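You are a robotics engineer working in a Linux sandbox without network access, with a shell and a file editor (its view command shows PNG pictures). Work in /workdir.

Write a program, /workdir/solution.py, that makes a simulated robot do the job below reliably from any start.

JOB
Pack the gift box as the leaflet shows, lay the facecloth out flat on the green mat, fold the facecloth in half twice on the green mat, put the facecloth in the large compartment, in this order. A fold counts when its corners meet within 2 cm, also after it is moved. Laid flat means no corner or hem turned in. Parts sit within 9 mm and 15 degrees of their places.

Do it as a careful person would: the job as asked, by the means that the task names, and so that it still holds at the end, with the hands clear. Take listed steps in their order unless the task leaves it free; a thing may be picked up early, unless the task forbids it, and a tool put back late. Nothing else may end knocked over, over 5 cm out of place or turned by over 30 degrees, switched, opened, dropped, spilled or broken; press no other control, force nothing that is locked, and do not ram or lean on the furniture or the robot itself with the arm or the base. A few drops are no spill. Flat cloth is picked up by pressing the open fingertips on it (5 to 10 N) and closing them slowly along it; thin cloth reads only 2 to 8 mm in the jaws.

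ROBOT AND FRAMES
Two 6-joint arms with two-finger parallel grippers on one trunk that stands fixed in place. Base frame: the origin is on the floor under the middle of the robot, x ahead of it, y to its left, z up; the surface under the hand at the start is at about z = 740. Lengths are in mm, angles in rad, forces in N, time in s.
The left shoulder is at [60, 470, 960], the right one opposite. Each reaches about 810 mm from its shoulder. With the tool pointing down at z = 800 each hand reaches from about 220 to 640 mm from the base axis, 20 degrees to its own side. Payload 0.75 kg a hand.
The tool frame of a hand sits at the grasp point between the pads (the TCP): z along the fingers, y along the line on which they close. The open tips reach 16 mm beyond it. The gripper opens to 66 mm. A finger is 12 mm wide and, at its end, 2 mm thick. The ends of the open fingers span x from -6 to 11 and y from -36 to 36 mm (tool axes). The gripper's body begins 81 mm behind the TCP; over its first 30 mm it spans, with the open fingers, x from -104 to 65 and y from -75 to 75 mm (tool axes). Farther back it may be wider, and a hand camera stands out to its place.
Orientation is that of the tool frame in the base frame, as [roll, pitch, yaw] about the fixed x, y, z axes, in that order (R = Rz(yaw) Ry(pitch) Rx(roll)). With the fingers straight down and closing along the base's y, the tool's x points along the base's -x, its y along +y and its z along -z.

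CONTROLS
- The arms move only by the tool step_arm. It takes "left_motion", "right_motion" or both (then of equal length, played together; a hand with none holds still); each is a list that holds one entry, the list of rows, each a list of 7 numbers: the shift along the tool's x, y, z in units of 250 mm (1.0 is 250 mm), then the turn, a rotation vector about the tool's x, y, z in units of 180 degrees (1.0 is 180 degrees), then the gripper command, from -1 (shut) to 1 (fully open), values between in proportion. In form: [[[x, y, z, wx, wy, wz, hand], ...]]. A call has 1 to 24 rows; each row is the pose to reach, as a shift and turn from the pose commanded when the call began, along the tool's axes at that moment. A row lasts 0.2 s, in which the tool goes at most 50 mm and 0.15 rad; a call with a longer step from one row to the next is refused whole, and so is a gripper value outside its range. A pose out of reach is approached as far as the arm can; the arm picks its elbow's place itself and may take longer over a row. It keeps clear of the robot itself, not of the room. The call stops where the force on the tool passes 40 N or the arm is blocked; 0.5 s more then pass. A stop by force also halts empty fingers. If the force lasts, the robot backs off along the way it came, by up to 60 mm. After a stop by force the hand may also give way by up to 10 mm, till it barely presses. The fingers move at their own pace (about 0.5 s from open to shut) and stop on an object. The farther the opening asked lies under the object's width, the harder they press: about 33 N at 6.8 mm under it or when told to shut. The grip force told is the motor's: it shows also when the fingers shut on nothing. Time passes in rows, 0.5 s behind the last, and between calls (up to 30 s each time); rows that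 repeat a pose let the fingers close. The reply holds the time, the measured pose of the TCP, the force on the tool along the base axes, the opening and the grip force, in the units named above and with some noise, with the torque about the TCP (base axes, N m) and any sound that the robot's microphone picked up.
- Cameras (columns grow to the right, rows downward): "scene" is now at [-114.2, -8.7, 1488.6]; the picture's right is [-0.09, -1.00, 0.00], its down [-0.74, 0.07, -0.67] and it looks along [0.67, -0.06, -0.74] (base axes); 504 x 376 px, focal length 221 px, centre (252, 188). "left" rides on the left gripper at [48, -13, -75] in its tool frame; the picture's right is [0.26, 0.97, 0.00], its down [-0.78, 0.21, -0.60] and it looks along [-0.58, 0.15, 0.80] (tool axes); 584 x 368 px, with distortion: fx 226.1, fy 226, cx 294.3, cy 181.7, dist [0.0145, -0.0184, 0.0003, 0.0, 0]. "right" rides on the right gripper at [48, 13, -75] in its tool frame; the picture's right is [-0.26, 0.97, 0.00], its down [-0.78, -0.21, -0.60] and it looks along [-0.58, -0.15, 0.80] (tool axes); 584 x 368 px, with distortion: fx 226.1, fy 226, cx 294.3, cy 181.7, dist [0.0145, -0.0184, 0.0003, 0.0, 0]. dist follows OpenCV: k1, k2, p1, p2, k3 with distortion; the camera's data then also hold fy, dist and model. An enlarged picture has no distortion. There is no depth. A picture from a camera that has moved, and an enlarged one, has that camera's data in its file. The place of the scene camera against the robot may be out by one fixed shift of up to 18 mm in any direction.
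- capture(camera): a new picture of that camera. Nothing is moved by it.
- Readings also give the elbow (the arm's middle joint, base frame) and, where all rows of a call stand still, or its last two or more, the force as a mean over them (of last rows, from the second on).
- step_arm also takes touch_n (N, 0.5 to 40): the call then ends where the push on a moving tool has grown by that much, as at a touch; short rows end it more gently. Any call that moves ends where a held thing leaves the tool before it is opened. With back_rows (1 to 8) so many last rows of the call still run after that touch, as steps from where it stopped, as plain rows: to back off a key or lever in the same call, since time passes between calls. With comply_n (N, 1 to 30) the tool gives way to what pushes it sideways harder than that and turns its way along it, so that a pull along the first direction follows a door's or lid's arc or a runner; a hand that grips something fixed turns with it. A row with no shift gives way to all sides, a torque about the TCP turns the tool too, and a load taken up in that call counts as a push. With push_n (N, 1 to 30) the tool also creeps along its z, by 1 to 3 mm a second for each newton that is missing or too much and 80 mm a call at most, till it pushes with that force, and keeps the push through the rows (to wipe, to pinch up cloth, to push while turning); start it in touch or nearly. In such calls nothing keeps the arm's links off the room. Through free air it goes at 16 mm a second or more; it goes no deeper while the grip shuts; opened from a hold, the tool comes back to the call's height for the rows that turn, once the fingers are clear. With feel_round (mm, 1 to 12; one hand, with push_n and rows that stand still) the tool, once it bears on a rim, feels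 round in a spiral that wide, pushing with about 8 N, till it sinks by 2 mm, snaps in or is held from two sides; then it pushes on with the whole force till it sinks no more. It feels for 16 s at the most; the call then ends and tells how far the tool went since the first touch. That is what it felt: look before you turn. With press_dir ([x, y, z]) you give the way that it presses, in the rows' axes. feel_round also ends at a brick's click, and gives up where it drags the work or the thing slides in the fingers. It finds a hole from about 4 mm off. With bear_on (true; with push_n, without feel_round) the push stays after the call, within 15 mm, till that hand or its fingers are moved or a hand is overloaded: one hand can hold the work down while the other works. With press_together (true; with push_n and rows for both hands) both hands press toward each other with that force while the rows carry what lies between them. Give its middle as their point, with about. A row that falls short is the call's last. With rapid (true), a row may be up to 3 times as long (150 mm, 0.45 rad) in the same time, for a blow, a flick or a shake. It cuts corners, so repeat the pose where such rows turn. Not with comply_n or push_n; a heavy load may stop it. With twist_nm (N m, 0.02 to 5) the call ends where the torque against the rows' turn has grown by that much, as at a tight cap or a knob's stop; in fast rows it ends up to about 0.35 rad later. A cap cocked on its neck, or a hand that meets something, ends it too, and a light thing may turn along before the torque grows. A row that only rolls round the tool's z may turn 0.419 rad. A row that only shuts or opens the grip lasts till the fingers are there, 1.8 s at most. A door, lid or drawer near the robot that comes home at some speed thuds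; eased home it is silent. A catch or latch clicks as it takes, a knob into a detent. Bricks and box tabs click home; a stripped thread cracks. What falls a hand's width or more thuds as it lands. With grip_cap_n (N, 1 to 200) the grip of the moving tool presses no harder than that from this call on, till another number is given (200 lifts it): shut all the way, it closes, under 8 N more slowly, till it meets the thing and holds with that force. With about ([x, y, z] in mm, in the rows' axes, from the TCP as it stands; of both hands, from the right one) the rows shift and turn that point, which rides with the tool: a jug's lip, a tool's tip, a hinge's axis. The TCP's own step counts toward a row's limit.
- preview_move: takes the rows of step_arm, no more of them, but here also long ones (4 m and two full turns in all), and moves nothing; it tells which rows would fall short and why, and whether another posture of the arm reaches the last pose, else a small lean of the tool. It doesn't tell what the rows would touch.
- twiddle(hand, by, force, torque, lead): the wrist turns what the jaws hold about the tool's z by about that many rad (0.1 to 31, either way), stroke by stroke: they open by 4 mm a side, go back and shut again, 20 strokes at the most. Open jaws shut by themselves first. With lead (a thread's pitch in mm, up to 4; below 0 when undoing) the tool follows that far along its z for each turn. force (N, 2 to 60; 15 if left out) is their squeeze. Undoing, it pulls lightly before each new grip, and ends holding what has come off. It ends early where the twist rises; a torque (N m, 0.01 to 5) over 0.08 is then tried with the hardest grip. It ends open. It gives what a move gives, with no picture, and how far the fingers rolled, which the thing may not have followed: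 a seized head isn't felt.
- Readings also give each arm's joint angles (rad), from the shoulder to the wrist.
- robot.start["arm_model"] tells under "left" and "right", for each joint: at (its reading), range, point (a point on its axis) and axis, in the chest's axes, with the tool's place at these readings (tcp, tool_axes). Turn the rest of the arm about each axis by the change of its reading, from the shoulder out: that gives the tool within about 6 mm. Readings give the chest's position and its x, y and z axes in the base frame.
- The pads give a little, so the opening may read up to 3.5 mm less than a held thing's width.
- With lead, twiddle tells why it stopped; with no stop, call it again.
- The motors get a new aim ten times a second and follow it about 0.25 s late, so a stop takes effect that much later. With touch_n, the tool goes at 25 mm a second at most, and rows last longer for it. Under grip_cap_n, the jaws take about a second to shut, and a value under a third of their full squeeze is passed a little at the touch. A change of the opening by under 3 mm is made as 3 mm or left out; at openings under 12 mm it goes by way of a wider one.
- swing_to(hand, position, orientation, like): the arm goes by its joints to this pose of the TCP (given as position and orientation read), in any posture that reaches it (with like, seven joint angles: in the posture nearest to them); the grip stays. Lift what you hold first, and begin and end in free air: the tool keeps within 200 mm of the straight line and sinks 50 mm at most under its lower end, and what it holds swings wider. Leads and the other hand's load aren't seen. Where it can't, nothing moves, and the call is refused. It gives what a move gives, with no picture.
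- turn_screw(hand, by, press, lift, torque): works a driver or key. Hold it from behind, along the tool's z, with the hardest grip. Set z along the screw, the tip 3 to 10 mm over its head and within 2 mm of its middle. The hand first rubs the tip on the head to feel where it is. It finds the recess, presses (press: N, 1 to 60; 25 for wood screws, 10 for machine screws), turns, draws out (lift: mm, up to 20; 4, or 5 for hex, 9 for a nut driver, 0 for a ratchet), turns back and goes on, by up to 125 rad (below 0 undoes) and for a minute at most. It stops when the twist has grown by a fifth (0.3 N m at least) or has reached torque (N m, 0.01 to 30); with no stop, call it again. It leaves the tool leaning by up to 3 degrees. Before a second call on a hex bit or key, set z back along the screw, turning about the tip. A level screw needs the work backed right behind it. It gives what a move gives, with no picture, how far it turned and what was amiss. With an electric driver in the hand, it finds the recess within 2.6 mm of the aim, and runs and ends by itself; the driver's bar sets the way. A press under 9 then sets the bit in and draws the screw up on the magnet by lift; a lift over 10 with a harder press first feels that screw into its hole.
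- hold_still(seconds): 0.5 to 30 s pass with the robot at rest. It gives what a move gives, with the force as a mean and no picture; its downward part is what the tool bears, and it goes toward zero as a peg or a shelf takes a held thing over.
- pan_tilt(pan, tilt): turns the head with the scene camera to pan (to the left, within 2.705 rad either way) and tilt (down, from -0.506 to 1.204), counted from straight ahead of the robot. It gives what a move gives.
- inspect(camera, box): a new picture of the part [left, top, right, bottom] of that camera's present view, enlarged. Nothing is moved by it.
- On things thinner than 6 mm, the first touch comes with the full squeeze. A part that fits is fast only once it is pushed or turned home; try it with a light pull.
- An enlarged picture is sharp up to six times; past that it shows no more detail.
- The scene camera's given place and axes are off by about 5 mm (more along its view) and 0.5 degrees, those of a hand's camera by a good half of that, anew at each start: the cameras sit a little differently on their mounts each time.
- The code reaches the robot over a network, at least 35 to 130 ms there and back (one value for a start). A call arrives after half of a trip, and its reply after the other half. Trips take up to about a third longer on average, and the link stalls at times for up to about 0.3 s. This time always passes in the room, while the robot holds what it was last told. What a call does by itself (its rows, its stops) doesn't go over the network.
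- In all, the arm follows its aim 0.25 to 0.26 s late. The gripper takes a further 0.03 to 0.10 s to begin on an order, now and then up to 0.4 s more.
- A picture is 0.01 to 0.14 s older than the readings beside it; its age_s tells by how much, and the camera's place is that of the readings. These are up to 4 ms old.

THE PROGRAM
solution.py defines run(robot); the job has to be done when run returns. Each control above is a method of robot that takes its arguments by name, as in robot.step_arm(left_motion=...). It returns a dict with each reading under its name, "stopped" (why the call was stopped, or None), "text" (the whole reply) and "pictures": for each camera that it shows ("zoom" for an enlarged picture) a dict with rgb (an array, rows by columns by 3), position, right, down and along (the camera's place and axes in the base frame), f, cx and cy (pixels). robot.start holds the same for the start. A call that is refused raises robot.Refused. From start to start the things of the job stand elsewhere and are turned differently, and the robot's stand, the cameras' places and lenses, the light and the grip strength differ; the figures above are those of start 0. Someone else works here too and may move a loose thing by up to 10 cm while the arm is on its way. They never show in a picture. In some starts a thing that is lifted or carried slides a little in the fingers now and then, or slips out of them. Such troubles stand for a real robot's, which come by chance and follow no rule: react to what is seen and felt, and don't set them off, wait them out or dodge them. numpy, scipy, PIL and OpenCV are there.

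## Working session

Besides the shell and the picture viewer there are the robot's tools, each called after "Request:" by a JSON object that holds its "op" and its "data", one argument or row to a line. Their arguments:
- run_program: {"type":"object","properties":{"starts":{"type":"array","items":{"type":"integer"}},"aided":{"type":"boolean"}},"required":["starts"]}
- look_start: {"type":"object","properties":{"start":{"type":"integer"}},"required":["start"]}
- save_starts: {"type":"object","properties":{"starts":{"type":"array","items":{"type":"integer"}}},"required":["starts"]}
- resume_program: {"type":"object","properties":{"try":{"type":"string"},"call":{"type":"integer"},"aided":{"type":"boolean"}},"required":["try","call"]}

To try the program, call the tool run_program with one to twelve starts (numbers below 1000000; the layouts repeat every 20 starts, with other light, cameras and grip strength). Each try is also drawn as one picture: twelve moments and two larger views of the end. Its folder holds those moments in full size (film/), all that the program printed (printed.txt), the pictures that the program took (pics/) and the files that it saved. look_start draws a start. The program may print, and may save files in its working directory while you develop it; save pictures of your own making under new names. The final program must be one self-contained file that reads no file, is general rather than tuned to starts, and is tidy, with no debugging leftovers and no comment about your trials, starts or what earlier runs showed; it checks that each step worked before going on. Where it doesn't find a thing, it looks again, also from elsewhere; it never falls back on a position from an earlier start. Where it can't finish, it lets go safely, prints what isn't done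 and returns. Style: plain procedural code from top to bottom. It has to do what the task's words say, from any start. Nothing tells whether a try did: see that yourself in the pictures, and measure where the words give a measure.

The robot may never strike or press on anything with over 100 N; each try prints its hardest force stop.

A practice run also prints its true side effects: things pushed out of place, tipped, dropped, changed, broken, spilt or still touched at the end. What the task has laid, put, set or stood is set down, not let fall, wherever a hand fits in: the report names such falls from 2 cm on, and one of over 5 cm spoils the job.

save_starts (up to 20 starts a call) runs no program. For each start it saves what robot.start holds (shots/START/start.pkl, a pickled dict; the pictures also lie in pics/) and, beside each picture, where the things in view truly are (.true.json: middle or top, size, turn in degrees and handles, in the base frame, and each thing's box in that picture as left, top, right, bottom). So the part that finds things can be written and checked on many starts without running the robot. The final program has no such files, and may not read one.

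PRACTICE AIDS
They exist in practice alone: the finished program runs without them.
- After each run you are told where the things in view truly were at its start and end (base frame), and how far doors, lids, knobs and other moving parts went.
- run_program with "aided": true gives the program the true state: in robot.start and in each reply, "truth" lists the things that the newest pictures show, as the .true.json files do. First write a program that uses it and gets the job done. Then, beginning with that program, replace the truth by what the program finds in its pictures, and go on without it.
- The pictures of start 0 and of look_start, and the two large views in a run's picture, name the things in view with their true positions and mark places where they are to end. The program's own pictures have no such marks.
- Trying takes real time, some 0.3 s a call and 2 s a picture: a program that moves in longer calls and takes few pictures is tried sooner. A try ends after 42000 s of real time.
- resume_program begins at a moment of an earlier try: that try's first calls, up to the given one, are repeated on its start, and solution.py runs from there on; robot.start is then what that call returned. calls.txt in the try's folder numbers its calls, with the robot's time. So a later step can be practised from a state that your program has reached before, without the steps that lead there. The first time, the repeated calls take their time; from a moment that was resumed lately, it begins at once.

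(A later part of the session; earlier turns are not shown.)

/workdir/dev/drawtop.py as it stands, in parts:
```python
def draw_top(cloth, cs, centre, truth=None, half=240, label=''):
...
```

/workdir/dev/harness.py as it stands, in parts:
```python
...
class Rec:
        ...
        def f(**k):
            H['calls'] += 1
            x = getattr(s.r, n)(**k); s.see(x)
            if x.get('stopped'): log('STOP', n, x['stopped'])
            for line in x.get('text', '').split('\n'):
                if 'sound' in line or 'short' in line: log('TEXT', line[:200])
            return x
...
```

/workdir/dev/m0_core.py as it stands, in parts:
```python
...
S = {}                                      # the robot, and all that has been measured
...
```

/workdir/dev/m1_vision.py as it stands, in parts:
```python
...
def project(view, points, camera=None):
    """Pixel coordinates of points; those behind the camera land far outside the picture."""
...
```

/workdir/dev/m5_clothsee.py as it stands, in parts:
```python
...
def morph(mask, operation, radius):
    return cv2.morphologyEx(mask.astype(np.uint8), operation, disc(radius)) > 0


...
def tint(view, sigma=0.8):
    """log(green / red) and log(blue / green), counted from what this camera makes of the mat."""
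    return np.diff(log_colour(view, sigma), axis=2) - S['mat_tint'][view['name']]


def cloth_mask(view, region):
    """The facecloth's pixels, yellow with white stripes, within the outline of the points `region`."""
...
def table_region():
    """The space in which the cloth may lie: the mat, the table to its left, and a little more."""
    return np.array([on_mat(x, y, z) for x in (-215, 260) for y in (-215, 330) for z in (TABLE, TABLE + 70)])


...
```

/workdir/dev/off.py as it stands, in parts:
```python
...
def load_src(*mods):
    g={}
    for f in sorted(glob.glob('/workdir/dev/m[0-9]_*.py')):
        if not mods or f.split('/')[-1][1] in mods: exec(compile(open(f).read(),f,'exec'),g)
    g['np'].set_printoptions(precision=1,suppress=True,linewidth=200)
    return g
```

```bash
cd /workdir; cat dev/m6_cloth.py dev/harness.py dev/x_common.py dev/x3.py dev/b.sh dev/off.py dev/sheet.py dev/tops.py
```

```text
# ---------------------------------------------------------------- handling the cloth

def tips_now(hand):
    return carry(tool_now(hand), (0, 0, TIP))


def tips_pose(point, yaw, lean):
    """The hand pose with the fingertips at this point; `lean` is a level vector in degrees."""
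    pose = np.r_[point, yaw, lean[:2]]
    return shifted(pose, -TIP * pose_frame(pose)[:3, 2])


def outward(hand, point):
    return unit((point[:3] - S['shoulder'][hand]) * (1, 1, 0))


def hold_pose(hand, point, yaw, lean=(0, 0, 0)):
    """A pose with the fingertips at this point that leans outward as far as the arm's reach calls for."""
    for extra in sorted(range(-30, 85, 2), key=abs):
        pose = tips_pose(point, yaw, lean + extra * outward(hand, point))
        if reachable(hand, pose):
            return pose
    raise RuntimeError(f'the {hand} hand cannot reach {np.round(point)}')


def pinch_pose(hand, point, across, prefer=0.0):
    """A pose with both fingertips down at the point, closing at right angles to the bearing `across` if it can.

    `prefer` is the wished yaw, counted from the arm's own bearing.  None if the point is out of reach.
    """
    out, options = bearing(outward(hand, point)), []
    for half_turn, swerve, lean in itertools.product((0, 180), (0, -10, 10, -20, 20, -30, 30, -45, 45, -60, 60), range(-30, 46, 3)):
        yaw = out + wrap(across + half_turn + swerve - out)
        options.append((2 * abs(swerve) + abs(lean) + abs(yaw - out - prefer) / 6, yaw, lean))
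    for _, yaw, lean in sorted(options):
        pose = tips_pose(point + 6 * abs(np.sin(np.radians(lean))) * UP, yaw, lean * heading(yaw))
        if reachable(hand, pose) and reachable(hand, shifted(pose, 60 * UP)):
            return pose
    return None


def holds_cloth(hand):
    return opening(hand) > 0.7


def pinch(hand, pose, height, width=34.0):
    """Press the open fingertips on cloth that lies so high over the pose, shut them slowly and lift a little."""
    above = shifted(pose, (height + 40) * UP)
    go(hand, [within_reach(hand, shifted(above, 60 * UP)), above], width, step=40, turn=7.5)
    settle(hand, within=2, tries=1)
    go(hand, [shifted(pose, 10 * UP), shifted(pose, -2 * UP)], step=12)
    pressed = S['aim'][hand]
    for _ in range(2):
        widths = [*np.arange(opening(hand) - 8, 8, -8), 0]
        if play({hand: [pressed] * len(widths)}, {hand: widths}):
            break
    log('pinch', opening(hand), S['reply'][hand + '_finger_force'], S['reply'][hand + '_ft_force'], 'tipz', tips_now(hand)[2] - MAT_TOP)
    if S['reply'][hand + '_finger_force'] < 15:
        play({hand: [pressed]}, {hand: [0]}, grip_cap_n=30); log('cap30', opening(hand), S['reply'][hand + '_finger_force'])
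        play({hand: [pressed]}, {hand: [0]}, grip_cap_n=200); log('cap200', opening(hand), S['reply'][hand + '_finger_force'])
    go(hand, shifted(pose, 45 * UP), 0, step=12)
    return holds_cloth(hand)


def pinch_corner(hand, corner, prefer=0.0, inset=28.0):
    """Pinch a corner of the outline; remembers which way the cloth leaves the fingers."""
    pose = pinch_pose(hand, corner['tip'] + inset * corner['inward'], bearing(corner['inward']), prefer)
    S['body'][hand] = wrap(bearing(corner['inward']) - pose[3])
    return pinch(hand, pose, corner['height'])


def yaw_for(hand, body_bearing, point):
    """The yaw at which the held cloth leaves the fingers toward this bearing, within the wrist's range."""
    out = bearing(outward(hand, point))
    return out + np.clip(wrap(body_bearing - S['body'][hand] - out), -140, 140)


def side_pose(point, back):
    """The right hand level, camera below, pointing to the left at this point from so far back."""
    return pose_at(point - (0, back, 0), 75, 90, 90)


def block(middle, half_x, half_y, below, above):
    return np.array([middle + (x, y, z) for x in (-half_x, half_x) for y in (-half_y, half_y) for z in (-below, above)])


def lowest_guess(near):
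    """Roughly where the hanging cloth ends, from one picture of the right hand."""
    go('right', side_pose(near, 185), 66, rest=3)
    view = look('right')
    rows, columns = np.nonzero(cloth_mask(view, block(near, 130, 110, 45, 220)))
    if len(rows) < 200:
        return None
    eye, lines = view['frame'][:3, 3], sight_lines(view, np.c_[columns, rows])
    points = eye + lines * (near[1] - eye[1]) / lines[:, 1:2]
    return points[points[:, 2].argmin()]


def lowest_grip(guess):
    """The place to take the hanging cloth's lowest corner, from three close pictures."""
    region, views = block(guess, 55, 60, 20, 85), []
    for shift in ((-28, 0, 25), (0, 0, 12), (28, 0, 25)):
        go('right', side_pose(guess + shift, 165), rest=2)
        views.append(look_at(region, 0, 'right'))
    views = views[1:] + views[:1]
    mask = cloth_mask(views[0], region)
    if mask.sum() < 500:
        return None
    points = relief(views, mask, guess, vec(0, 1, 0), np.arange(-110, 120, 2.0))
    for tip in points[np.argsort(points[:, 2])[5:2000:10]]:
        distance = np.linalg.norm(points - tip, axis=1)
        ring = points[(distance > 20) & (distance < 30)]
        if len(ring) > 120:
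            return tip + 23 * unit(ring.mean(axis=0) - tip)
    return None


def take_lowest_corner():
    """The left hand lifts the cloth clear, and the right one takes the corner that hangs lowest."""
    near = vec(S['box'][0] - 95, S['mat'][1] - 90, TABLE + 150)
    rise, yaw = tips_now('left') * (1, 1, 0) + (MAT_TOP + 200) * UP, S['aim']['left'][3]
    go('left', [hold_pose('left', rise, yaw), hold_pose('left', near + 370 * UP, np.clip(yaw, -120, 20))], step=35)
    go('right', [pose_at(near + vec(0, -230, 110), 60, 30, 90), pose_at(near + vec(0, -195, 40), 75, 80, 90)], 66, step=40, turn=7.5)
    for _ in range(4):
        guess = lowest_guess(near) if holds_cloth('left') else None
        if guess is None:
            return False
        if guess[2] > near[2] + 30 or abs(guess[0] - near[0]) > 35:
            go('left', hold_pose('left', tips_now('left') + near - guess, S['aim']['left'][3]), rest=4)
            guess = lowest_guess(near)
        grip = None if guess is None else lowest_grip(guess)
        H['grip'] = grip; log('grip', guess, grip, corners()[corners()[:, 2].argmin()])
        if grip is None or grip[2] < near[2] - 15 or grip[0] > S['box'][0] - 45:
            continue
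        go('right', side_pose(grip, 90))
        settle('right', within=2, tries=1)
        go('right', side_pose(grip, -4), step=15, rest=1)
        set_jaws({'right': 0}, 3)
        if holds_cloth('right'):
            S['body']['right'] = 0.0
            return holds_cloth('left')
        go('right', side_pose(grip, 100), 66)
    return False


def pair_poses(x, z, span, right_y=-135.0):
    """Both hands' poses for holding the cloth across the mat, `span` apart."""
    points = {'right': on_mat(x, right_y, MAT_TOP + z), 'left': on_mat(x, right_y + span, MAT_TOP + z)}
    return {hand: hold_pose(hand, point, yaw_for(hand, 90 * MIRROR[hand], point), 15 * heading(90 * MIRROR[hand]))
            for hand, point in points.items()}


def top_edge_sag():
    """How far the middle of the cloth's upper edge hangs below the line between the fingertips."""
    left, right = tips_now('left'), tips_now('right')
    region = np.array([tip + (x, 0, z) for tip in (left, right) for x in (-20, 20) for z in (-220, 45)])
    view, drops = look_at(region, 10), np.arange(-40, 200, 2.0)
    plumb = np.array([left + share * (right - left) for share in (0.42, 0.5, 0.58)])[:, None] - drops[:, None] * UP
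    covered = sample(cloth_mask(view, region), project(view, plumb)) > 0.5
    return float(np.median(np.where(covered.any(axis=1), drops[covered.argmax(axis=1)], 0)))


def stretch(span):
    """Raise the cloth between the hands and part them until it hangs taut; returns their distance."""
    start = pair_poses(20, 300, span)
    move({hand: [(S['aim'][hand] + start[hand]) / 2, start[hand]] for hand in HANDS}, step=25, turn=5, rest=3)
    for _ in range(5):
        sag = top_edge_sag()
        slack = min(np.sqrt(span ** 2 + 4.3 * max(0, sag - 8) ** 2) - span, 365 - span)
        log('span', span, 'sag', sag, 'slack', slack)
        if slack < 2 or not all(holds_cloth(hand) for hand in HANDS):
            break
        span += slack
        move(pair_poses(20, 300, span), step=15, rest=2)
    return span


def lay_pair(span, drop, finish):
    """With the cloth stretched between the hands, drag it down onto the mat toward the robot."""
    far = finish + drop - 15
    move(pair_poses(far, drop + 20, span), step=20, rest=3)
    H['tag'] = 'tent'; look_at([tips_now('left'), tips_now('right'), on_mat(0, 0)], 60); cloth_log('tent'); H['tag'] = None
    path = [pair_poses(x, z, span) for x, z in ((far - 15, drop - 25), ((far + finish) / 2, drop / 2), (finish + 25, 35), (finish, 10))]
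    move({hand: [poses[hand] for poses in path] for hand in HANDS}, step=18)
    return all(holds_cloth(hand) for hand in HANDS)


def let_go(*hands, away=(-20, 0, 0)):
    set_jaws({hand: 30 for hand in hands}, 2)
    move({hand: [shifted(S['aim'][hand], vec(*away) + 12 * UP), within_reach(hand, shifted(S['aim'][hand], vec(*away) + 110 * UP))] for hand in hands}, step=20)


# ======== dev harness
import pickle, time, os, traceback
np.set_printoptions(precision=1, suppress=True, linewidth=220)
H = dict(calls=0, views=[], truth=None, t0=time.time(), log=open('log.txt', 'w'))
def log(*a):
    print(f"[{H['calls']} {S['reply'].get('clock',0):.0f}s {time.time()-H['t0']:.0f}r]", *a, file=H['log'], flush=True)
class Rec:
    def __init__(s, r): s.r = r; s.start = r.start; s.Refused = r.Refused; s.see(r.start)
    def see(s, x):
        if x.get('truth'):
            H['truth'] = H['truth'] or {}
            for t in x['truth']: H['truth'][t['name'] + ('' if 'centre' in t else '_top')] = t
    def __getattr__(s, n):
        def f(**k):
            H['calls'] += 1
            x = getattr(s.r, n)(**k); s.see(x)
            if x.get('stopped'): log('STOP', n, x['stopped'])
            for line in x.get('text', '').split('\n'):
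                if 'sound' in line or 'short' in line: log('TEXT', line[:200])
            return x
        return f
_make_view = make_view
def make_view(name, picture):
    v = _make_view(name, picture)
    H['views'].append(dict(call=H['calls'], view=dict(v), truth=truth_all(), tools={h: tool_now(h) for h in HANDS}, widths={h: opening(h) for h in HANDS}, tag=H.get('tag'),
                           mat=S.get('mat'), box=S.get('box')))
    return v
def gauge():
    if 'gauge' in S: return S['gauge']
    return np.eye(4)
def set_gauge():
    T = H['truth']
    if not T: return
    a, b = np.array(T['green mat']['centre']), np.array(T['gift box']['centre'])
    R = rot_z(np.radians(bearing(S['mat'][:2] - S['box'][:2]) - bearing(a - b)))
    S['gauge'] = frame(R, np.r_[(S['mat'][:2] + S['box'][:2]) / 2 - (R @ (a + b) / 2)[:2], 0])
    log('gauge', S['gauge'][:3, 3], np.degrees(rotvec(R)), 'dist err', norm(S['mat'][:2] - S['box'][:2]) - norm((a - b)[:2]))
def truth_all():
    out = {}
    for n, t in (H['truth'] or {}).items():
        t = dict(t)
        for k in ('centre', 'own_corners', 'corners'):
            if k in t: t[k] = carry(gauge(), t[k])
        if 'yaw' in t: t['yaw'] += np.degrees(rotvec(gauge())[2])
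        out[n] = t
    return out
def corners(): return truth_all()['facecloth']['own_corners']
def cloth_log(tag=''):
    if not H['truth']: return
    c = corners(); log('cloth', tag, np.round(c).astype(int).tolist(), 'sides', np.round([norm(c[i] - c[i - 1]) for i in (1, 2, 3, 0)]).astype(int).tolist(), H['truth']['facecloth']['lies_open'])
def show(tag, h):
    log(tag, h, 'aim', S['aim'][h], 'err', tool_now(h)[:3, 3] - S['aim'][h][:3], 'F', S['reply'][h + '_ft_force'], 'w', opening(h), S['reply'][h + '_finger_force'])
def ckpt(name):
    S['reply'] = S['robot'].hold_still(seconds=0.5)
    pickle.dump(({k: v for k, v in S.items() if k != 'robot'}, H['calls'], H['truth']), open(f'ck_{name}.pkl', 'wb')); log('CKPT', name, H['calls'])
def begin(robot):
    """fresh start, or the checkpoint whose readings equal robot.start"""
    robot = Rec(robot)
    if robot.start.get('clock', 0) == 0:
        start_robot(robot); return None
    import glob
    for f in sorted(glob.glob('/workdir/runs/*/ck_*.pkl'), reverse=True):
        s, calls, truth = pickle.load(open(f, 'rb'))
        r = s['reply']
        if abs(r['clock'] - robot.start['clock']) < 0.3 and all(norm(np.subtract(r[h + '_position'], robot.start[h + '_position'])) < 0.5 for h in HANDS):
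            S.update(s); S['robot'] = robot; S['reply'] = robot.start; H['calls'] = calls; H['truth'] = {**(truth or {}), **(H['truth'] or {})} or None; log('resumed', f); return f
    raise Exception('no checkpoint')
def run(robot):
    try:
        experiment(begin(robot))
    except Exception:
        log(traceback.format_exc()); print(traceback.format_exc()[-600:])
    pickle.dump(dict(views=H['views'], tops=H.get('tops'), S={k: v for k, v in S.items() if k != 'robot'}), open('data.pkl', 'wb'))
    log('end')

def snapmat(tag):
    H['tag'] = tag; v = look_at(mat_corners(), 70); cloth_log(tag); H['tag'] = None; return v
def calib_or_resume(resumed):
    if not resumed:
        log('calib', calibrate()); set_gauge(); S['body'] = {}; ckpt('cal')
_survey = survey_cloth
def survey_cloth(hand='left'):
    H['tag'] = 'sv'; c = _survey(hand); H['tag'] = None
    H.setdefault('tops', []).append(dict(call=H['calls'], cloth=c, truth=corners() if H['truth'] else None))
    log('survey area %.2f' % (c['area'] / SIDE ** 2), [(np.round(k['tip'][:2]).astype(int).tolist(), round(float(k['doubt']), 1), round(k['height'])) for k in c['corners'][:5]])
    return c
def grip_log(tag):
    c = corners()
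    log(tag, {h: (opening(h), S['reply'][h + '_finger_force'], np.round(np.linalg.norm(c - tips_now(h), axis=1)).astype(int).tolist()) for h in HANDS if S['width'][h] < 5})
def experiment(resumed):
    calib_or_resume(resumed)
    snapmat('start')
    cloth = survey_cloth()
    for corner in sorted(cloth['corners'], key=lambda c: -norm(c['tip'] - cloth['middle']))[:2]:
        corner = dict(corner, inward=unit(cloth['middle'] - corner['tip']))
        if pinch_corner('left', corner, inset=16): break
    grip_log('first')
    H['tag'] = 'air'; ok = take_lowest_corner(); log('air', ok, H.get('grip'))
    H['tag'] = 'took'; look_at([tips_now('left'), tips_now('right')], 70); H['tag'] = None; grip_log('took')
    if not ok: return
    span = norm(tips_now('left') - tips_now('right')) * 0.92
    for n in range(3):
        span = stretch(span); grip_log('stretched')
        if span < 275: break
        log('lay', lay_pair(span, 215, -100)); let_go('left'); park('left'); snapmat('tri'); ckpt(f'tri{n}')
        cloth = survey_cloth(); held = tips_now('right')
        options = [c for c in cloth['corners'] if 150 < norm(c['tip'] - held) < 400 and c['tip'][0] > S['mat'][0] - 170]
        if not options: return log('no apex')
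        best = min(options, key=lambda c: c['doubt'] + 3 * (norm(c['tip'] - held) > 290))
        ok = pinch_corner('left', best); grip_log('apex')
        if not ok: return
        span = 215
    log('lay', lay_pair(span, 265, -135)); let_go(*HANDS); park(*HANDS); snapmat('square'); survey_cloth(); ckpt('square')
#!/bin/bash
# build dev solution: modules + harness + experiment file
cd /workdir; cat dev/m[0-9]_*.py dev/harness.py "$@" > solution.py; python3 -m py_compile solution.py && date
# offline helpers
import sys,pickle,glob,types
sys.path.insert(0,'/workdir/dev')
def load_src(*mods):
    g={}
    for f in sorted(glob.glob('/workdir/dev/m[0-9]_*.py')):
        if not mods or f.split('/')[-1][1] in mods: exec(compile(open(f).read(),f,'exec'),g)
    g['np'].set_printoptions(precision=1,suppress=True,linewidth=200)
    return g
# usage: sheet.py run tagregex width cols [starts]  -> v/a.png ; pictures from data.pkl
import sys,glob,pickle,re,numpy as np
from PIL import Image, ImageDraw
import os
if os.path.exists('/workdir/v/a.png'): os.remove('/workdir/v/a.png')
run,rx,w,cols=sys.argv[1],sys.argv[2],int(sys.argv[3]),int(sys.argv[4])
dirs=sorted(glob.glob(f'/workdir/runs/{run}_start*'),key=lambda d:int(re.findall(r'start(\d+)',d)[0]))
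if len(sys.argv)>5: dirs=[d for d in dirs if re.findall(r'start(\d+)',d)[0] in sys.argv[5].split(',')]
rows=[]
for d in dirs:
    try: D=pickle.load(open(d+'/data.pkl','rb'))
    except Exception: continue
    ims=[]
    for v in D['views']:
        if v['tag'] and re.fullmatch(rx,v['tag']):
            i=Image.fromarray(v['view']['rgb']); s=min(w/i.width,w*0.8/i.height); i=i.resize((int(i.width*s),int(i.height*s)),Image.LANCZOS)
            ImageDraw.Draw(i).text((3,3),f"{d.split('start')[1]} {v['tag']} c{v['call']}",fill=(255,0,255)); ims.append(i)
    rows.append(ims)
if cols<0: flat=[i for r in rows for i in r]; cols=-cols; rows=[flat]
rows=[r[k:k+cols] for r in rows for k in range(0,len(r),cols)]
hs=[max(i.height for i in r) for r in rows]
W=Image.new('RGB',(w*cols,sum(hs))); y=0
for r,h in zip(rows,hs):
    for k,i in enumerate(r): W.paste(i,(k*w,y))
    y+=h
W.save('/workdir/v/a.png'); print(W.size)
# usage: tops.py run cols [starts] -> v/a.png of the surveys
from off import *
import os,re
if os.path.exists('/workdir/v/a.png'): os.remove('/workdir/v/a.png')
g=load_src(); globals().update(g); exec(open('/workdir/dev/drawtop.py').read())
run,cols=sys.argv[1],int(sys.argv[2]); outs=[]
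for d in sorted(glob.glob(f'/workdir/runs/{run}_start*'),key=lambda d:int(re.findall(r'start(\d+)',d)[0])):
    st=re.findall(r'start(\d+)',d)[0]
    if len(sys.argv)>3 and st not in sys.argv[3].split(','): continue
    D=pickle.load(open(d+'/data.pkl','rb')); S.update(D['S'])
    row=[draw_top(t['cloth'],t['cloth']['corners'],on_mat(0,15),t['truth'],210,f"{st} c{t['call']}") for t in D['tops'] or []]
    outs+=row+([np.full((280,280,3),255,np.uint8)]*(-len(row)%cols) if cols>0 else [])
cols=abs(cols); outs+=[np.full((280,280,3),255,np.uint8)]*(-len(outs)%cols)
from PIL import Image
Image.fromarray(np.vstack([np.hstack(outs[k:k+cols]) for k in range(0,len(outs),cols)])).save('/workdir/v/a.png')
```

```bash
cd /workdir; python3 dev/sheet.py 011 'start|took|tent|tri|square' 250 8
```

```text
(2000, 744)
```

View /workdir/v/a.png

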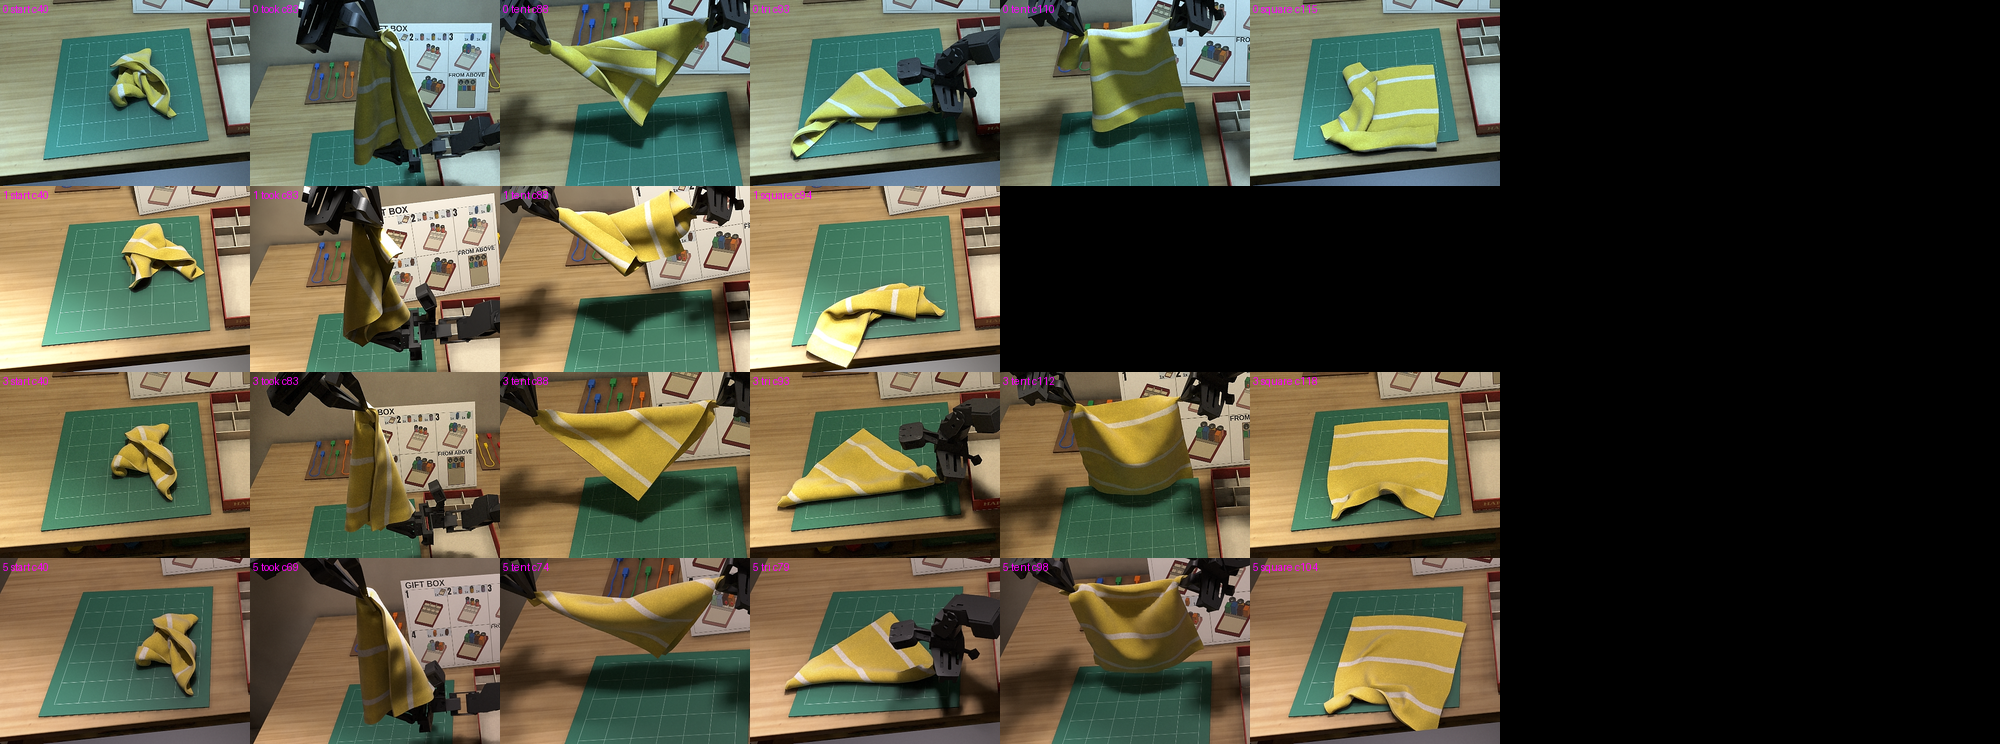

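```bash
cd /workdir; cat > dev/t10.py <<'E'
from off import *
import json,os
from PIL import Image, ImageDraw
import numpy as np
np.set_printoptions(precision=0,suppress=True,linewidth=200)
ims=[]
for s in range(20):
    T=json.load(open(glob.glob(f'/workdir/shots/{s}/pics/*scene*.true.json')[0]))
    T=T if isinstance(T,list) else T.get('things',T)
    c=[t for t in T if t['name']=='facecloth'][0]; m=[t for t in T if t['name']=='green mat'][0]
    if s==0: print(c)
    k=np.array(c['own_corners'])-np.r_[m['centre'][:2],744]
    print(s,k.tolist() and np.round(k).astype(int).tolist(),c['lies_open'])
    im=Image.open(glob.glob(f'/workdir/shots/{s}/pics/*scene.png')[0]); b=c['box']; cx,cy=(b[0]+b[2])/2,(b[1]+b[3])/2
    ims.append(im.crop((int(cx-32),int(cy-28),int(cx+32),int(cy+28))).resize((256,224),Image.BICUBIC))
W=Image.new('RGB',(256*7,224*3))
for k,i in enumerate(ims): W.paste(i,(k%7*256,k//7*224))
if os.path.exists('/workdir/v/a.png'): os.remove('/workdir/v/a.png')
W.save('/workdir/v/a.png')
E
cd dev; python3 t10.py
```

```text
{'name': 'facecloth', 'centre': [440.0, 68.0, 768.0], 'corners': [[485.0, 137.0, 767.0], [372.0, 108.0, 771.0], [342.0, -16.0, 747.0], [536.0, 38.0, 765.0]], 'top_z': 820.0, 'own_corners': [[410.0, 137.0, 756.0], [469.0, 82.0, 746.0], [485.0, 137.0, 767.0], [342.0, -16.0, 747.0]], 'lies_open': 0.21, 'box': [204, 186, 244, 227]}Traceback (most recent call last):
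  File "/workdir/dev/t10.py", line 12, in <module>
    k=np.array(c['own_corners'])-np.r_[m['centre'][:2],744]
                                       ~^^^^^^^^^^
KeyError: 'centre'
```

View /workdir/v/a.png

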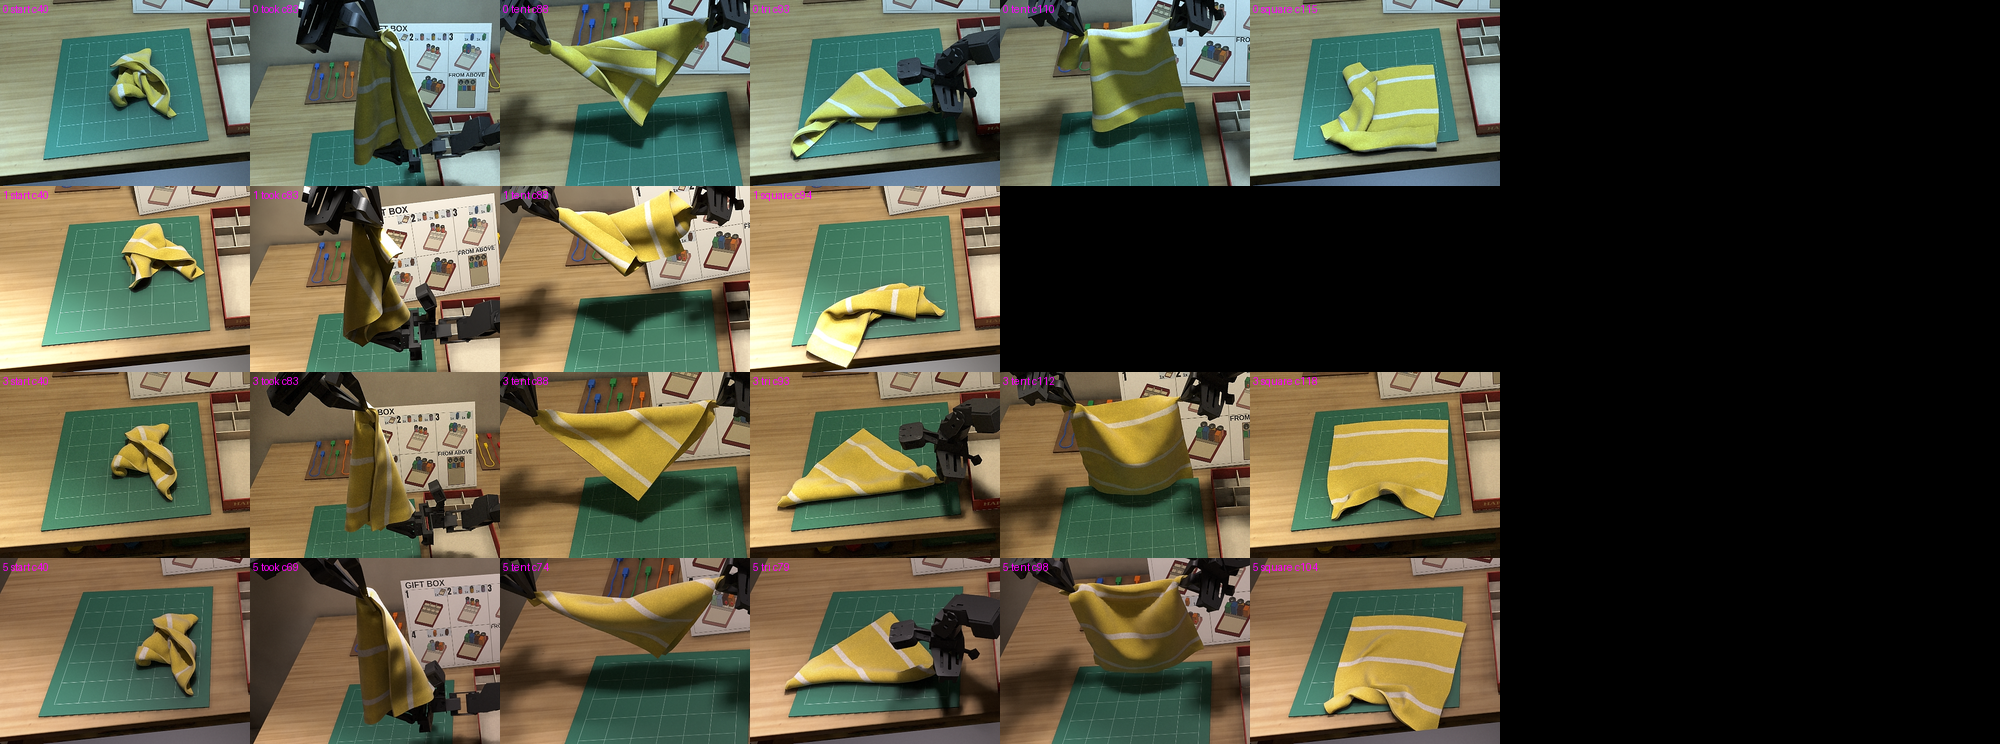

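```bash
cd /workdir; rm -f v/a.png; sed -i "s/m=\[t for t in T if t\['name'\]=='green mat'\]\[0\]/m=[t for t in T if t['name']=='green mat' and 'centre' in t][0]/; /if s==0: print/d" dev/t10.py; cd dev; python3 t10.py
```

```text
0 [[-36, 40, 12], [23, -15, 2], [39, 40, 23], [-104, -113, 3]] 0.21
1 [[-52, 3, 3], [67, -38, 2], [42, 22, 19], [-27, -174, 3]] 0.24
2 [[-34, 67, 18], [12, 5, 2], [47, 44, 19], [-148, -61, 10]] 0.22
3 [[-14, 31, 11], [28, -31, 2], [55, 14, 15], [-133, -98, 7]] 0.23
4 [[12, -3, 19], [85, -41, 2], [76, 11, 4], [-18, -176, 4]] 0.23
5 [[-29, -9, 16], [11, -75, 2], [44, -36, 20], [-155, -133, 7]] 0.22
6 [[16, 89, 24], [56, 30, 2], [72, 81, 7], [-103, -27, 6]] 0.24
7 [[-8, 85, 16], [37, 23, 2], [61, 70, 12], [-125, -41, 9]] 0.23
8 [[82, 58, 19], [125, -2, 2], [157, 38, 15], [-31, -77, 7]] 0.23
9 [[56, 55, 19], [104, -3, 2], [137, 37, 18], [-47, -79, 9]] 0.22
10 [[-40, 75, 11], [-2, 8, 2], [26, 49, 15], [-160, -44, 4]] 0.22
11 [[-49, 66, 14], [-5, -3, 2], [50, -73, 3], [-155, -57, 3]] 0.28
12 [[22, 5, 25], [69, -52, 2], [86, -5, 31], [-74, -134, 3]] 0.24
13 [[-38, 45, 20], [5, -17, 2], [34, 25, 22], [-144, -87, 3]] 0.23
14 [[10, 62, 18], [65, -2, 2], [98, 38, 28], [-72, -84, 4]] 0.22
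15 [[-14, 29, 19], [30, -33, 2], [61, 7, 26], [-119, -104, 4]] 0.23
16 [[-17, 16, 18], [38, -35, 2], [67, -1, 38], [-110, -120, 4]] 0.23
17 [[-56, 88, 18], [-10, 27, 2], [9, 74, 12], [-171, -41, 9]] 0.23
18 [[-11, 27, 29], [33, -25, 2], [52, 16, 27], [-101, -149, 5]] 0.24
19 [[-65, 89, 25], [10, 38, 3], [6, 65, 3], [-149, -70, 4]] 0.24
```

View /workdir/v/a.png

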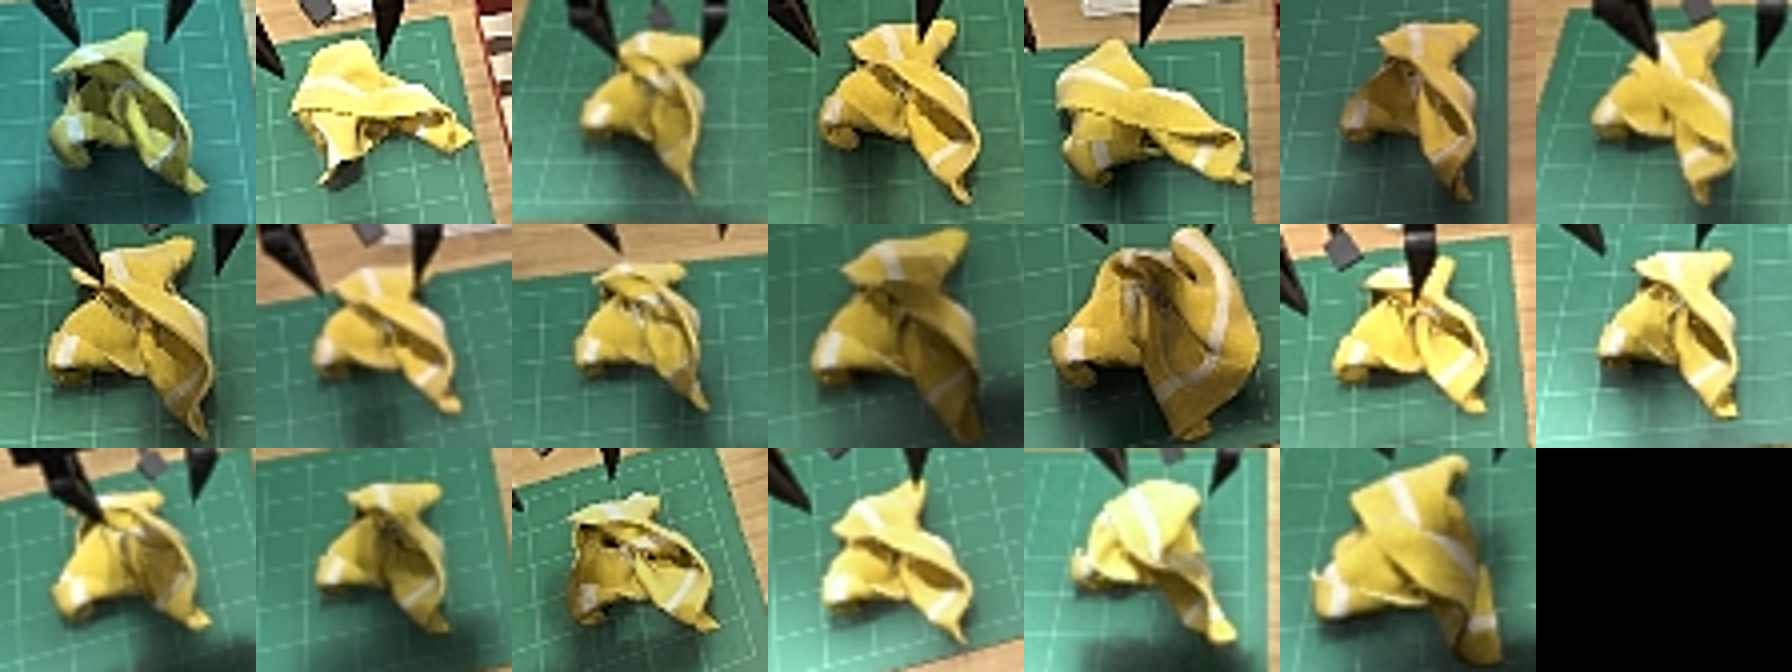

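```bash
cd /workdir; for s in 0 3 5; do echo == $s; grep -E 'cloth (tent|tri|square)|apex|span|took|first|grip' runs/011_start$s/log.txt | cut -c1-210; done
```

```text
== 0
[52 88s 83r] first {'left': (4.5, 33.0, [138, 135, 169, 38])}
[65 105s 142r] grip [361.2   7.4 892.6] [349.4 -62.2 904.6] [360.9  48.9 898. ]
[78 118s 186r] grip [355.6   7.4 891.7] [356.6  40.9 920.2] [362.9  48.9 899. ]
[83 125s 210r] took {'left': (4.2, 33.1, [241, 351, 224, 38]), 'right': (2.4, 33.4, [116, 26, 206, 335])}
[86 136s 249r] span 305.1981443945474 sag -4.0 slack 0.0
[88 138s 258r] cloth tent [[464, 113, 818], [540, -55, 988], [519, 68, 963], [556, 304, 963]] sides [251, 127, 239, 256] 0.21
[93 155s 329r] cloth tri [[418, 114, 747], [341, -62, 761], [309, 105, 749], [260, 257, 753]] sides [193, 170, 160, 213] 0.38
[105 170s 382r] apex {'left': (3.6, 33.2, [48, 190, 145, 249]), 'right': (2.1, 33.0, [162, 25, 147, 306])}
[108 176s 405r] span 215 sag -8.0 slack 0.0
[110 179s 413r] cloth tent [[525, 220, 973], [543, -40, 1034], [515, -41, 828], [530, 156, 778]] sides [268, 208, 204, 205] 0.16
[115 192s 441r] cloth square [[330, 220, 748], [305, -29, 753], [483, -44, 747], [505, 142, 754]] sides [250, 179, 186, 191] 0.62
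== 3
[52 90s 86r] first {'left': (3.7, 33.3, [154, 156, 194, 25])}
[65 108s 132r] grip [407.2  39.1 891.8] [411.6 127.6 929.2] [407.2  59.4 895. ]
[78 124s 171r] grip [402.7  39.1 894.5] [398.6  23.7 914.1] [407.2  57.4 896. ]
[83 131s 186r] took {'left': (3.4, 32.7, [248, 370, 235, 28]), 'right': (2.0, 33.1, [136, 21, 176, 337])}
[86 138s 212r] span 326.4003640773324 sag 4.0 slack 0.0
[88 140s 222r] cloth tent [[603, 176, 768], [614, -13, 961], [518, 161, 811], [594, 330, 957]] sides [270, 249, 237, 244] 0.29
[93 153s 263r] cloth tri [[591, 177, 747], [418, -20, 747], [488, 163, 747], [404, 336, 743]] sides [262, 196, 192, 245] 0.5
[108 176s 355r] apex {'left': (5.2, 4.2, [28, 251, 87, 230]), 'right': (1.9, 32.7, [271, 19, 192, 346])}
[110 182s 375r] span 215 sag -8.0 slack 0.0
[112 184s 385r] cloth tent [[606, 230, 1014], [632, -16, 1013], [630, -28, 785], [643, 239, 774]] sides [247, 228, 267, 243] 0.21
[118 199s 419r] cloth square [[334, 220, 747], [318, 10, 747], [600, -40, 747], [606, 249, 747]] sides [211, 286, 289, 274] 0.86
== 5
[51 82s 77r] first {'left': (3.7, 32.0, [154, 159, 197, 25])}
[64 99s 119r] grip [346.9 139.3 887.7] [354.2 183.4 916.7] [360.6 167.1 892. ]
[69 111s 145r] took {'left': (3.7, 32.4, [246, 365, 226, 26]), 'right': (3.1, 4.0, [153, 42, 173, 331])}
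[72 117s 167r] span 317.1969880667943 sag 8.0 slack 0.0
[74 120s 177r] cloth tent [[555, 222, 799], [516, 53, 1003], [527, 228, 819], [551, 420, 956]] sides [267, 254, 236, 253] 0.26
[79 132s 222r] cloth tri [[524, 231, 753], [331, 78, 798], [472, 233, 746], [356, 437, 744]] sides [251, 217, 235, 266] 0.48
[94 153s 308r] apex {'left': (4.0, 30.7, [29, 229, 44, 246]), 'right': (3.1, 3.5, [237, 44, 213, 344])}
[96 158s 328r] span 215 sag -4.0 slack 0.0
[98 160s 337r] cloth tent [[560, 330, 1025], [530, 55, 1052], [568, 60, 827], [566, 326, 807]] sides [277, 228, 267, 218] 0.16
[104 175s 377r] cloth square [[290, 342, 749], [210, 118, 721], [474, 41, 743], [522, 323, 747]] sides [240, 276, 286, 233] 0.83
```

```bash
cd /workdir; rm -f v/a.png; cat dev/drawtop.py; cat > dev/t11.py <<'E'
from off import *
g=load_src(); globals().update(g); exec(open('/workdir/dev/drawtop.py').read())
from PIL import Image
rows=[]
for s in (0,1,3,5):
    D=pickle.load(open(f'/workdir/runs/011_start{s}/data.pkl','rb')); S.update(D['S'])
    vs=[v for v in D['views'] if v['tag']=='sv'][:4]
    v=vs[2]['view']; m=cloth_mask(v,table_region()); im=v['rgb'].copy(); im[morph(m,cv2.MORPH_GRADIENT,1)]=(255,0,255)
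    for p in project(v,vs[2]['truth']['facecloth']['own_corners']): cv2.circle(im,tuple(np.round(p).astype(int).tolist()),4,(255,0,0),1)
    t=D['tops'][0]
    rows.append(np.vstack([cv2.resize(im,(450,int(450*im.shape[0]/im.shape[1])))[:400].tolist()+[[[0,0,0]]*450]*max(0,400-int(450*im.shape[0]/im.shape[1])),cv2.resize(draw_top(t['cloth'],t['cloth']['corners'],t['cloth']['middle'],t['truth'],150,str(s)),(450,450))]).astype(np.uint8))
Image.fromarray(np.hstack(rows)).save('/workdir/v/a.png')
E
cd dev; python3 t11.py
```

```text
def draw_top(cloth, cs, centre, truth=None, half=240, label=''):
    centre=np.round(centre); G=level_grid((centre[0]+half,centre[0]-half),(centre[1]+half,centre[1]-half),0,-1.5)
    h=top_values(cloth,'height',G); m=top_values(cloth,'mask',G)>0.5
    im=cv2.applyColorMap(np.clip(20+h*6,0,255).astype(np.uint8),cv2.COLORMAP_TURBO)[...,::-1].copy(); im[~m]=255
    P=lambda p:(int(round((centre[1]+half-p[1])/1.5)),int(round((centre[0]+half-p[0])/1.5)))
    cv2.polylines(im,[np.array([P(on_mat(x,y)) for x,y in((-175,-175),(-175,175),(175,175),(175,-175))])],True,(0,160,0))
    for c in cs:
        cv2.line(im,P(c['tip']),P(c['tip']+20*c['inward']),(0,0,0)); cv2.putText(im,f"{c['doubt']:.1f}/{c['height']:.0f}",P(c['tip']-14*c['inward']+(0,25,0)),0,0.36,(0,0,0))
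    if truth is not None:
        for t in truth: cv2.circle(im,P(t),3,(255,0,255),1)
    cv2.putText(im,label,(2,12),0,0.4,(0,0,0))
    return im
def tint_from(D):
    S['mat_tint']={}
    for e in D['views']:
        v=e['view']
        if v['name'] in S['mat_tint'] or e['call']<8: continue
        F=np.diff(log_colour(v),axis=2); m=hull_mask(v,np.array([on_mat(x,y) for x in(-165,165) for y in (-165,165)]))&clear_of_fingers(v)
        if m.sum()>2000: F=F[m]; S['mat_tint'][v['name']]=np.median(F[F[:,0]>np.percentile(F[:,0],40)],0)
```

View /workdir/v/a.png

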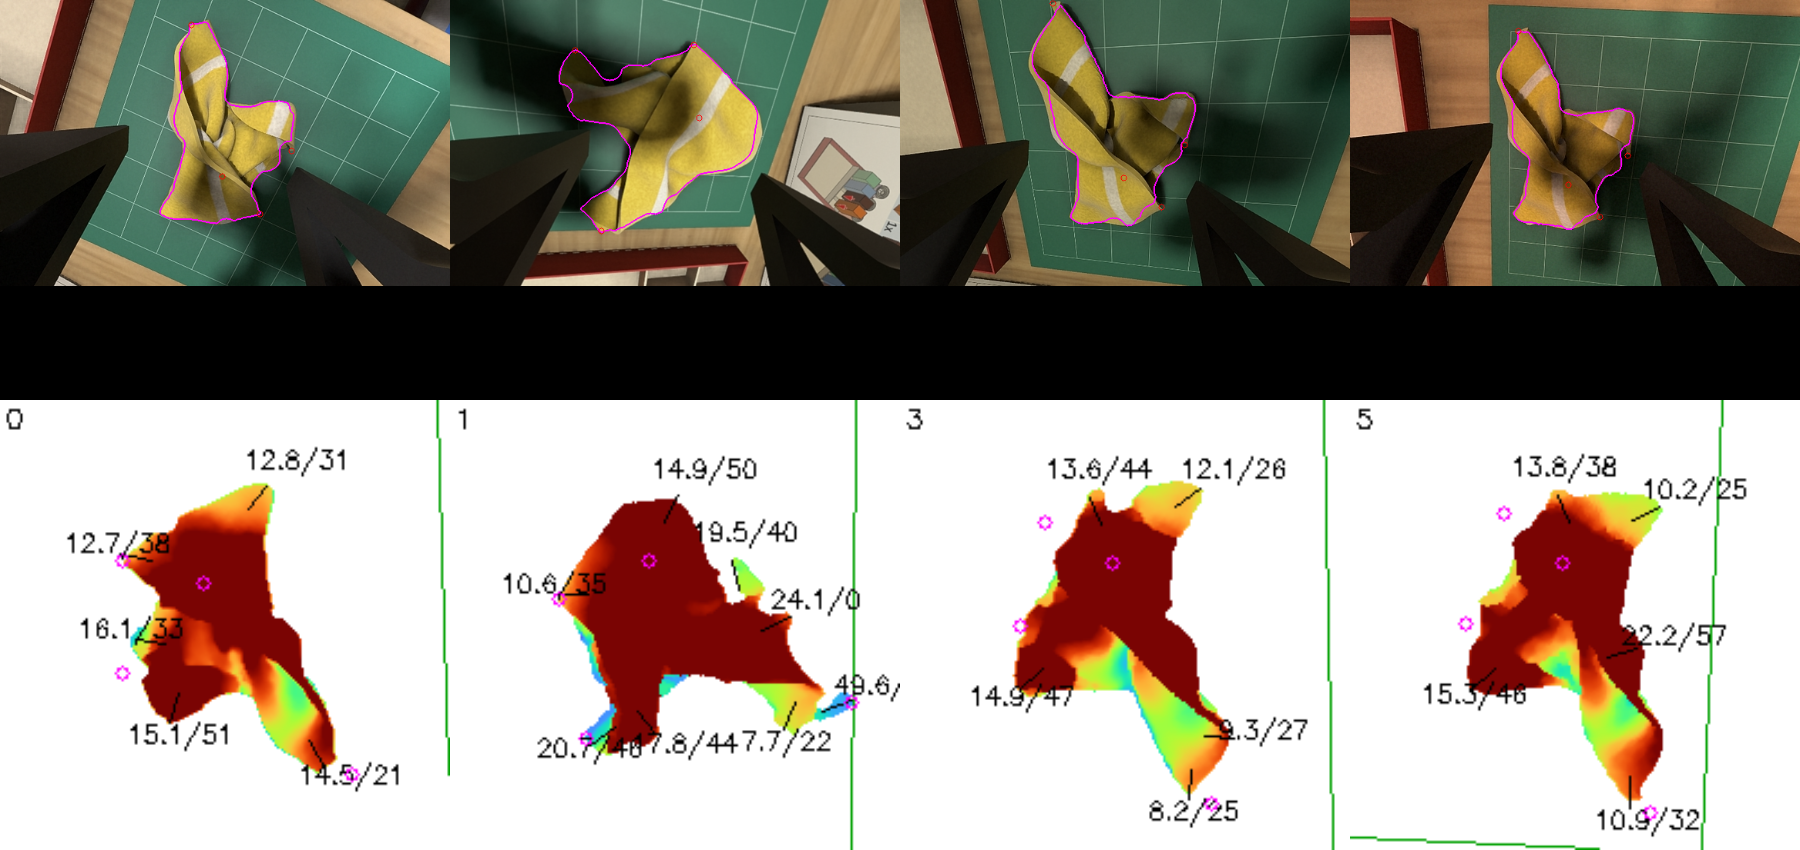

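```bash
cd /workdir; rm -f v/a.png; cat > dev/t12.py <<'E'
from off import *
g=load_src(); globals().update(g)
from PIL import Image
rows=[]
for s,k in ((3,2),(5,2),(3,5),(5,5)):
    D=pickle.load(open(f'/workdir/runs/011_start{s}/data.pkl','rb')); S.update(D['S'])
    vs=[v for v in D['views'] if v['tag']=='sv']
    v=vs[k+(k>3)]['view']; t=tint(v); f=lambda a,lo,hi: cv2.applyColorMap(np.clip((a-lo)/(hi-lo)*255,0,255).astype(np.uint8),cv2.COLORMAP_TURBO)[...,::-1]
    rows.append(np.vstack([cv2.resize(i,(450,290)) for i in (v['rgb'],f(t[...,0],-1,0.2),f(t[...,1],-0.9,0.3))]))
bar=cv2.applyColorMap(np.tile(np.linspace(0,255,1800).astype(np.uint8),(20,1)),cv2.COLORMAP_TURBO)[...,::-1].copy(); bar[:,::150]=0
Image.fromarray(np.vstack([np.hstack(rows),bar])).save('/workdir/v/a.png')
E
cd dev; python3 t12.py
```

```text
(no output)
```

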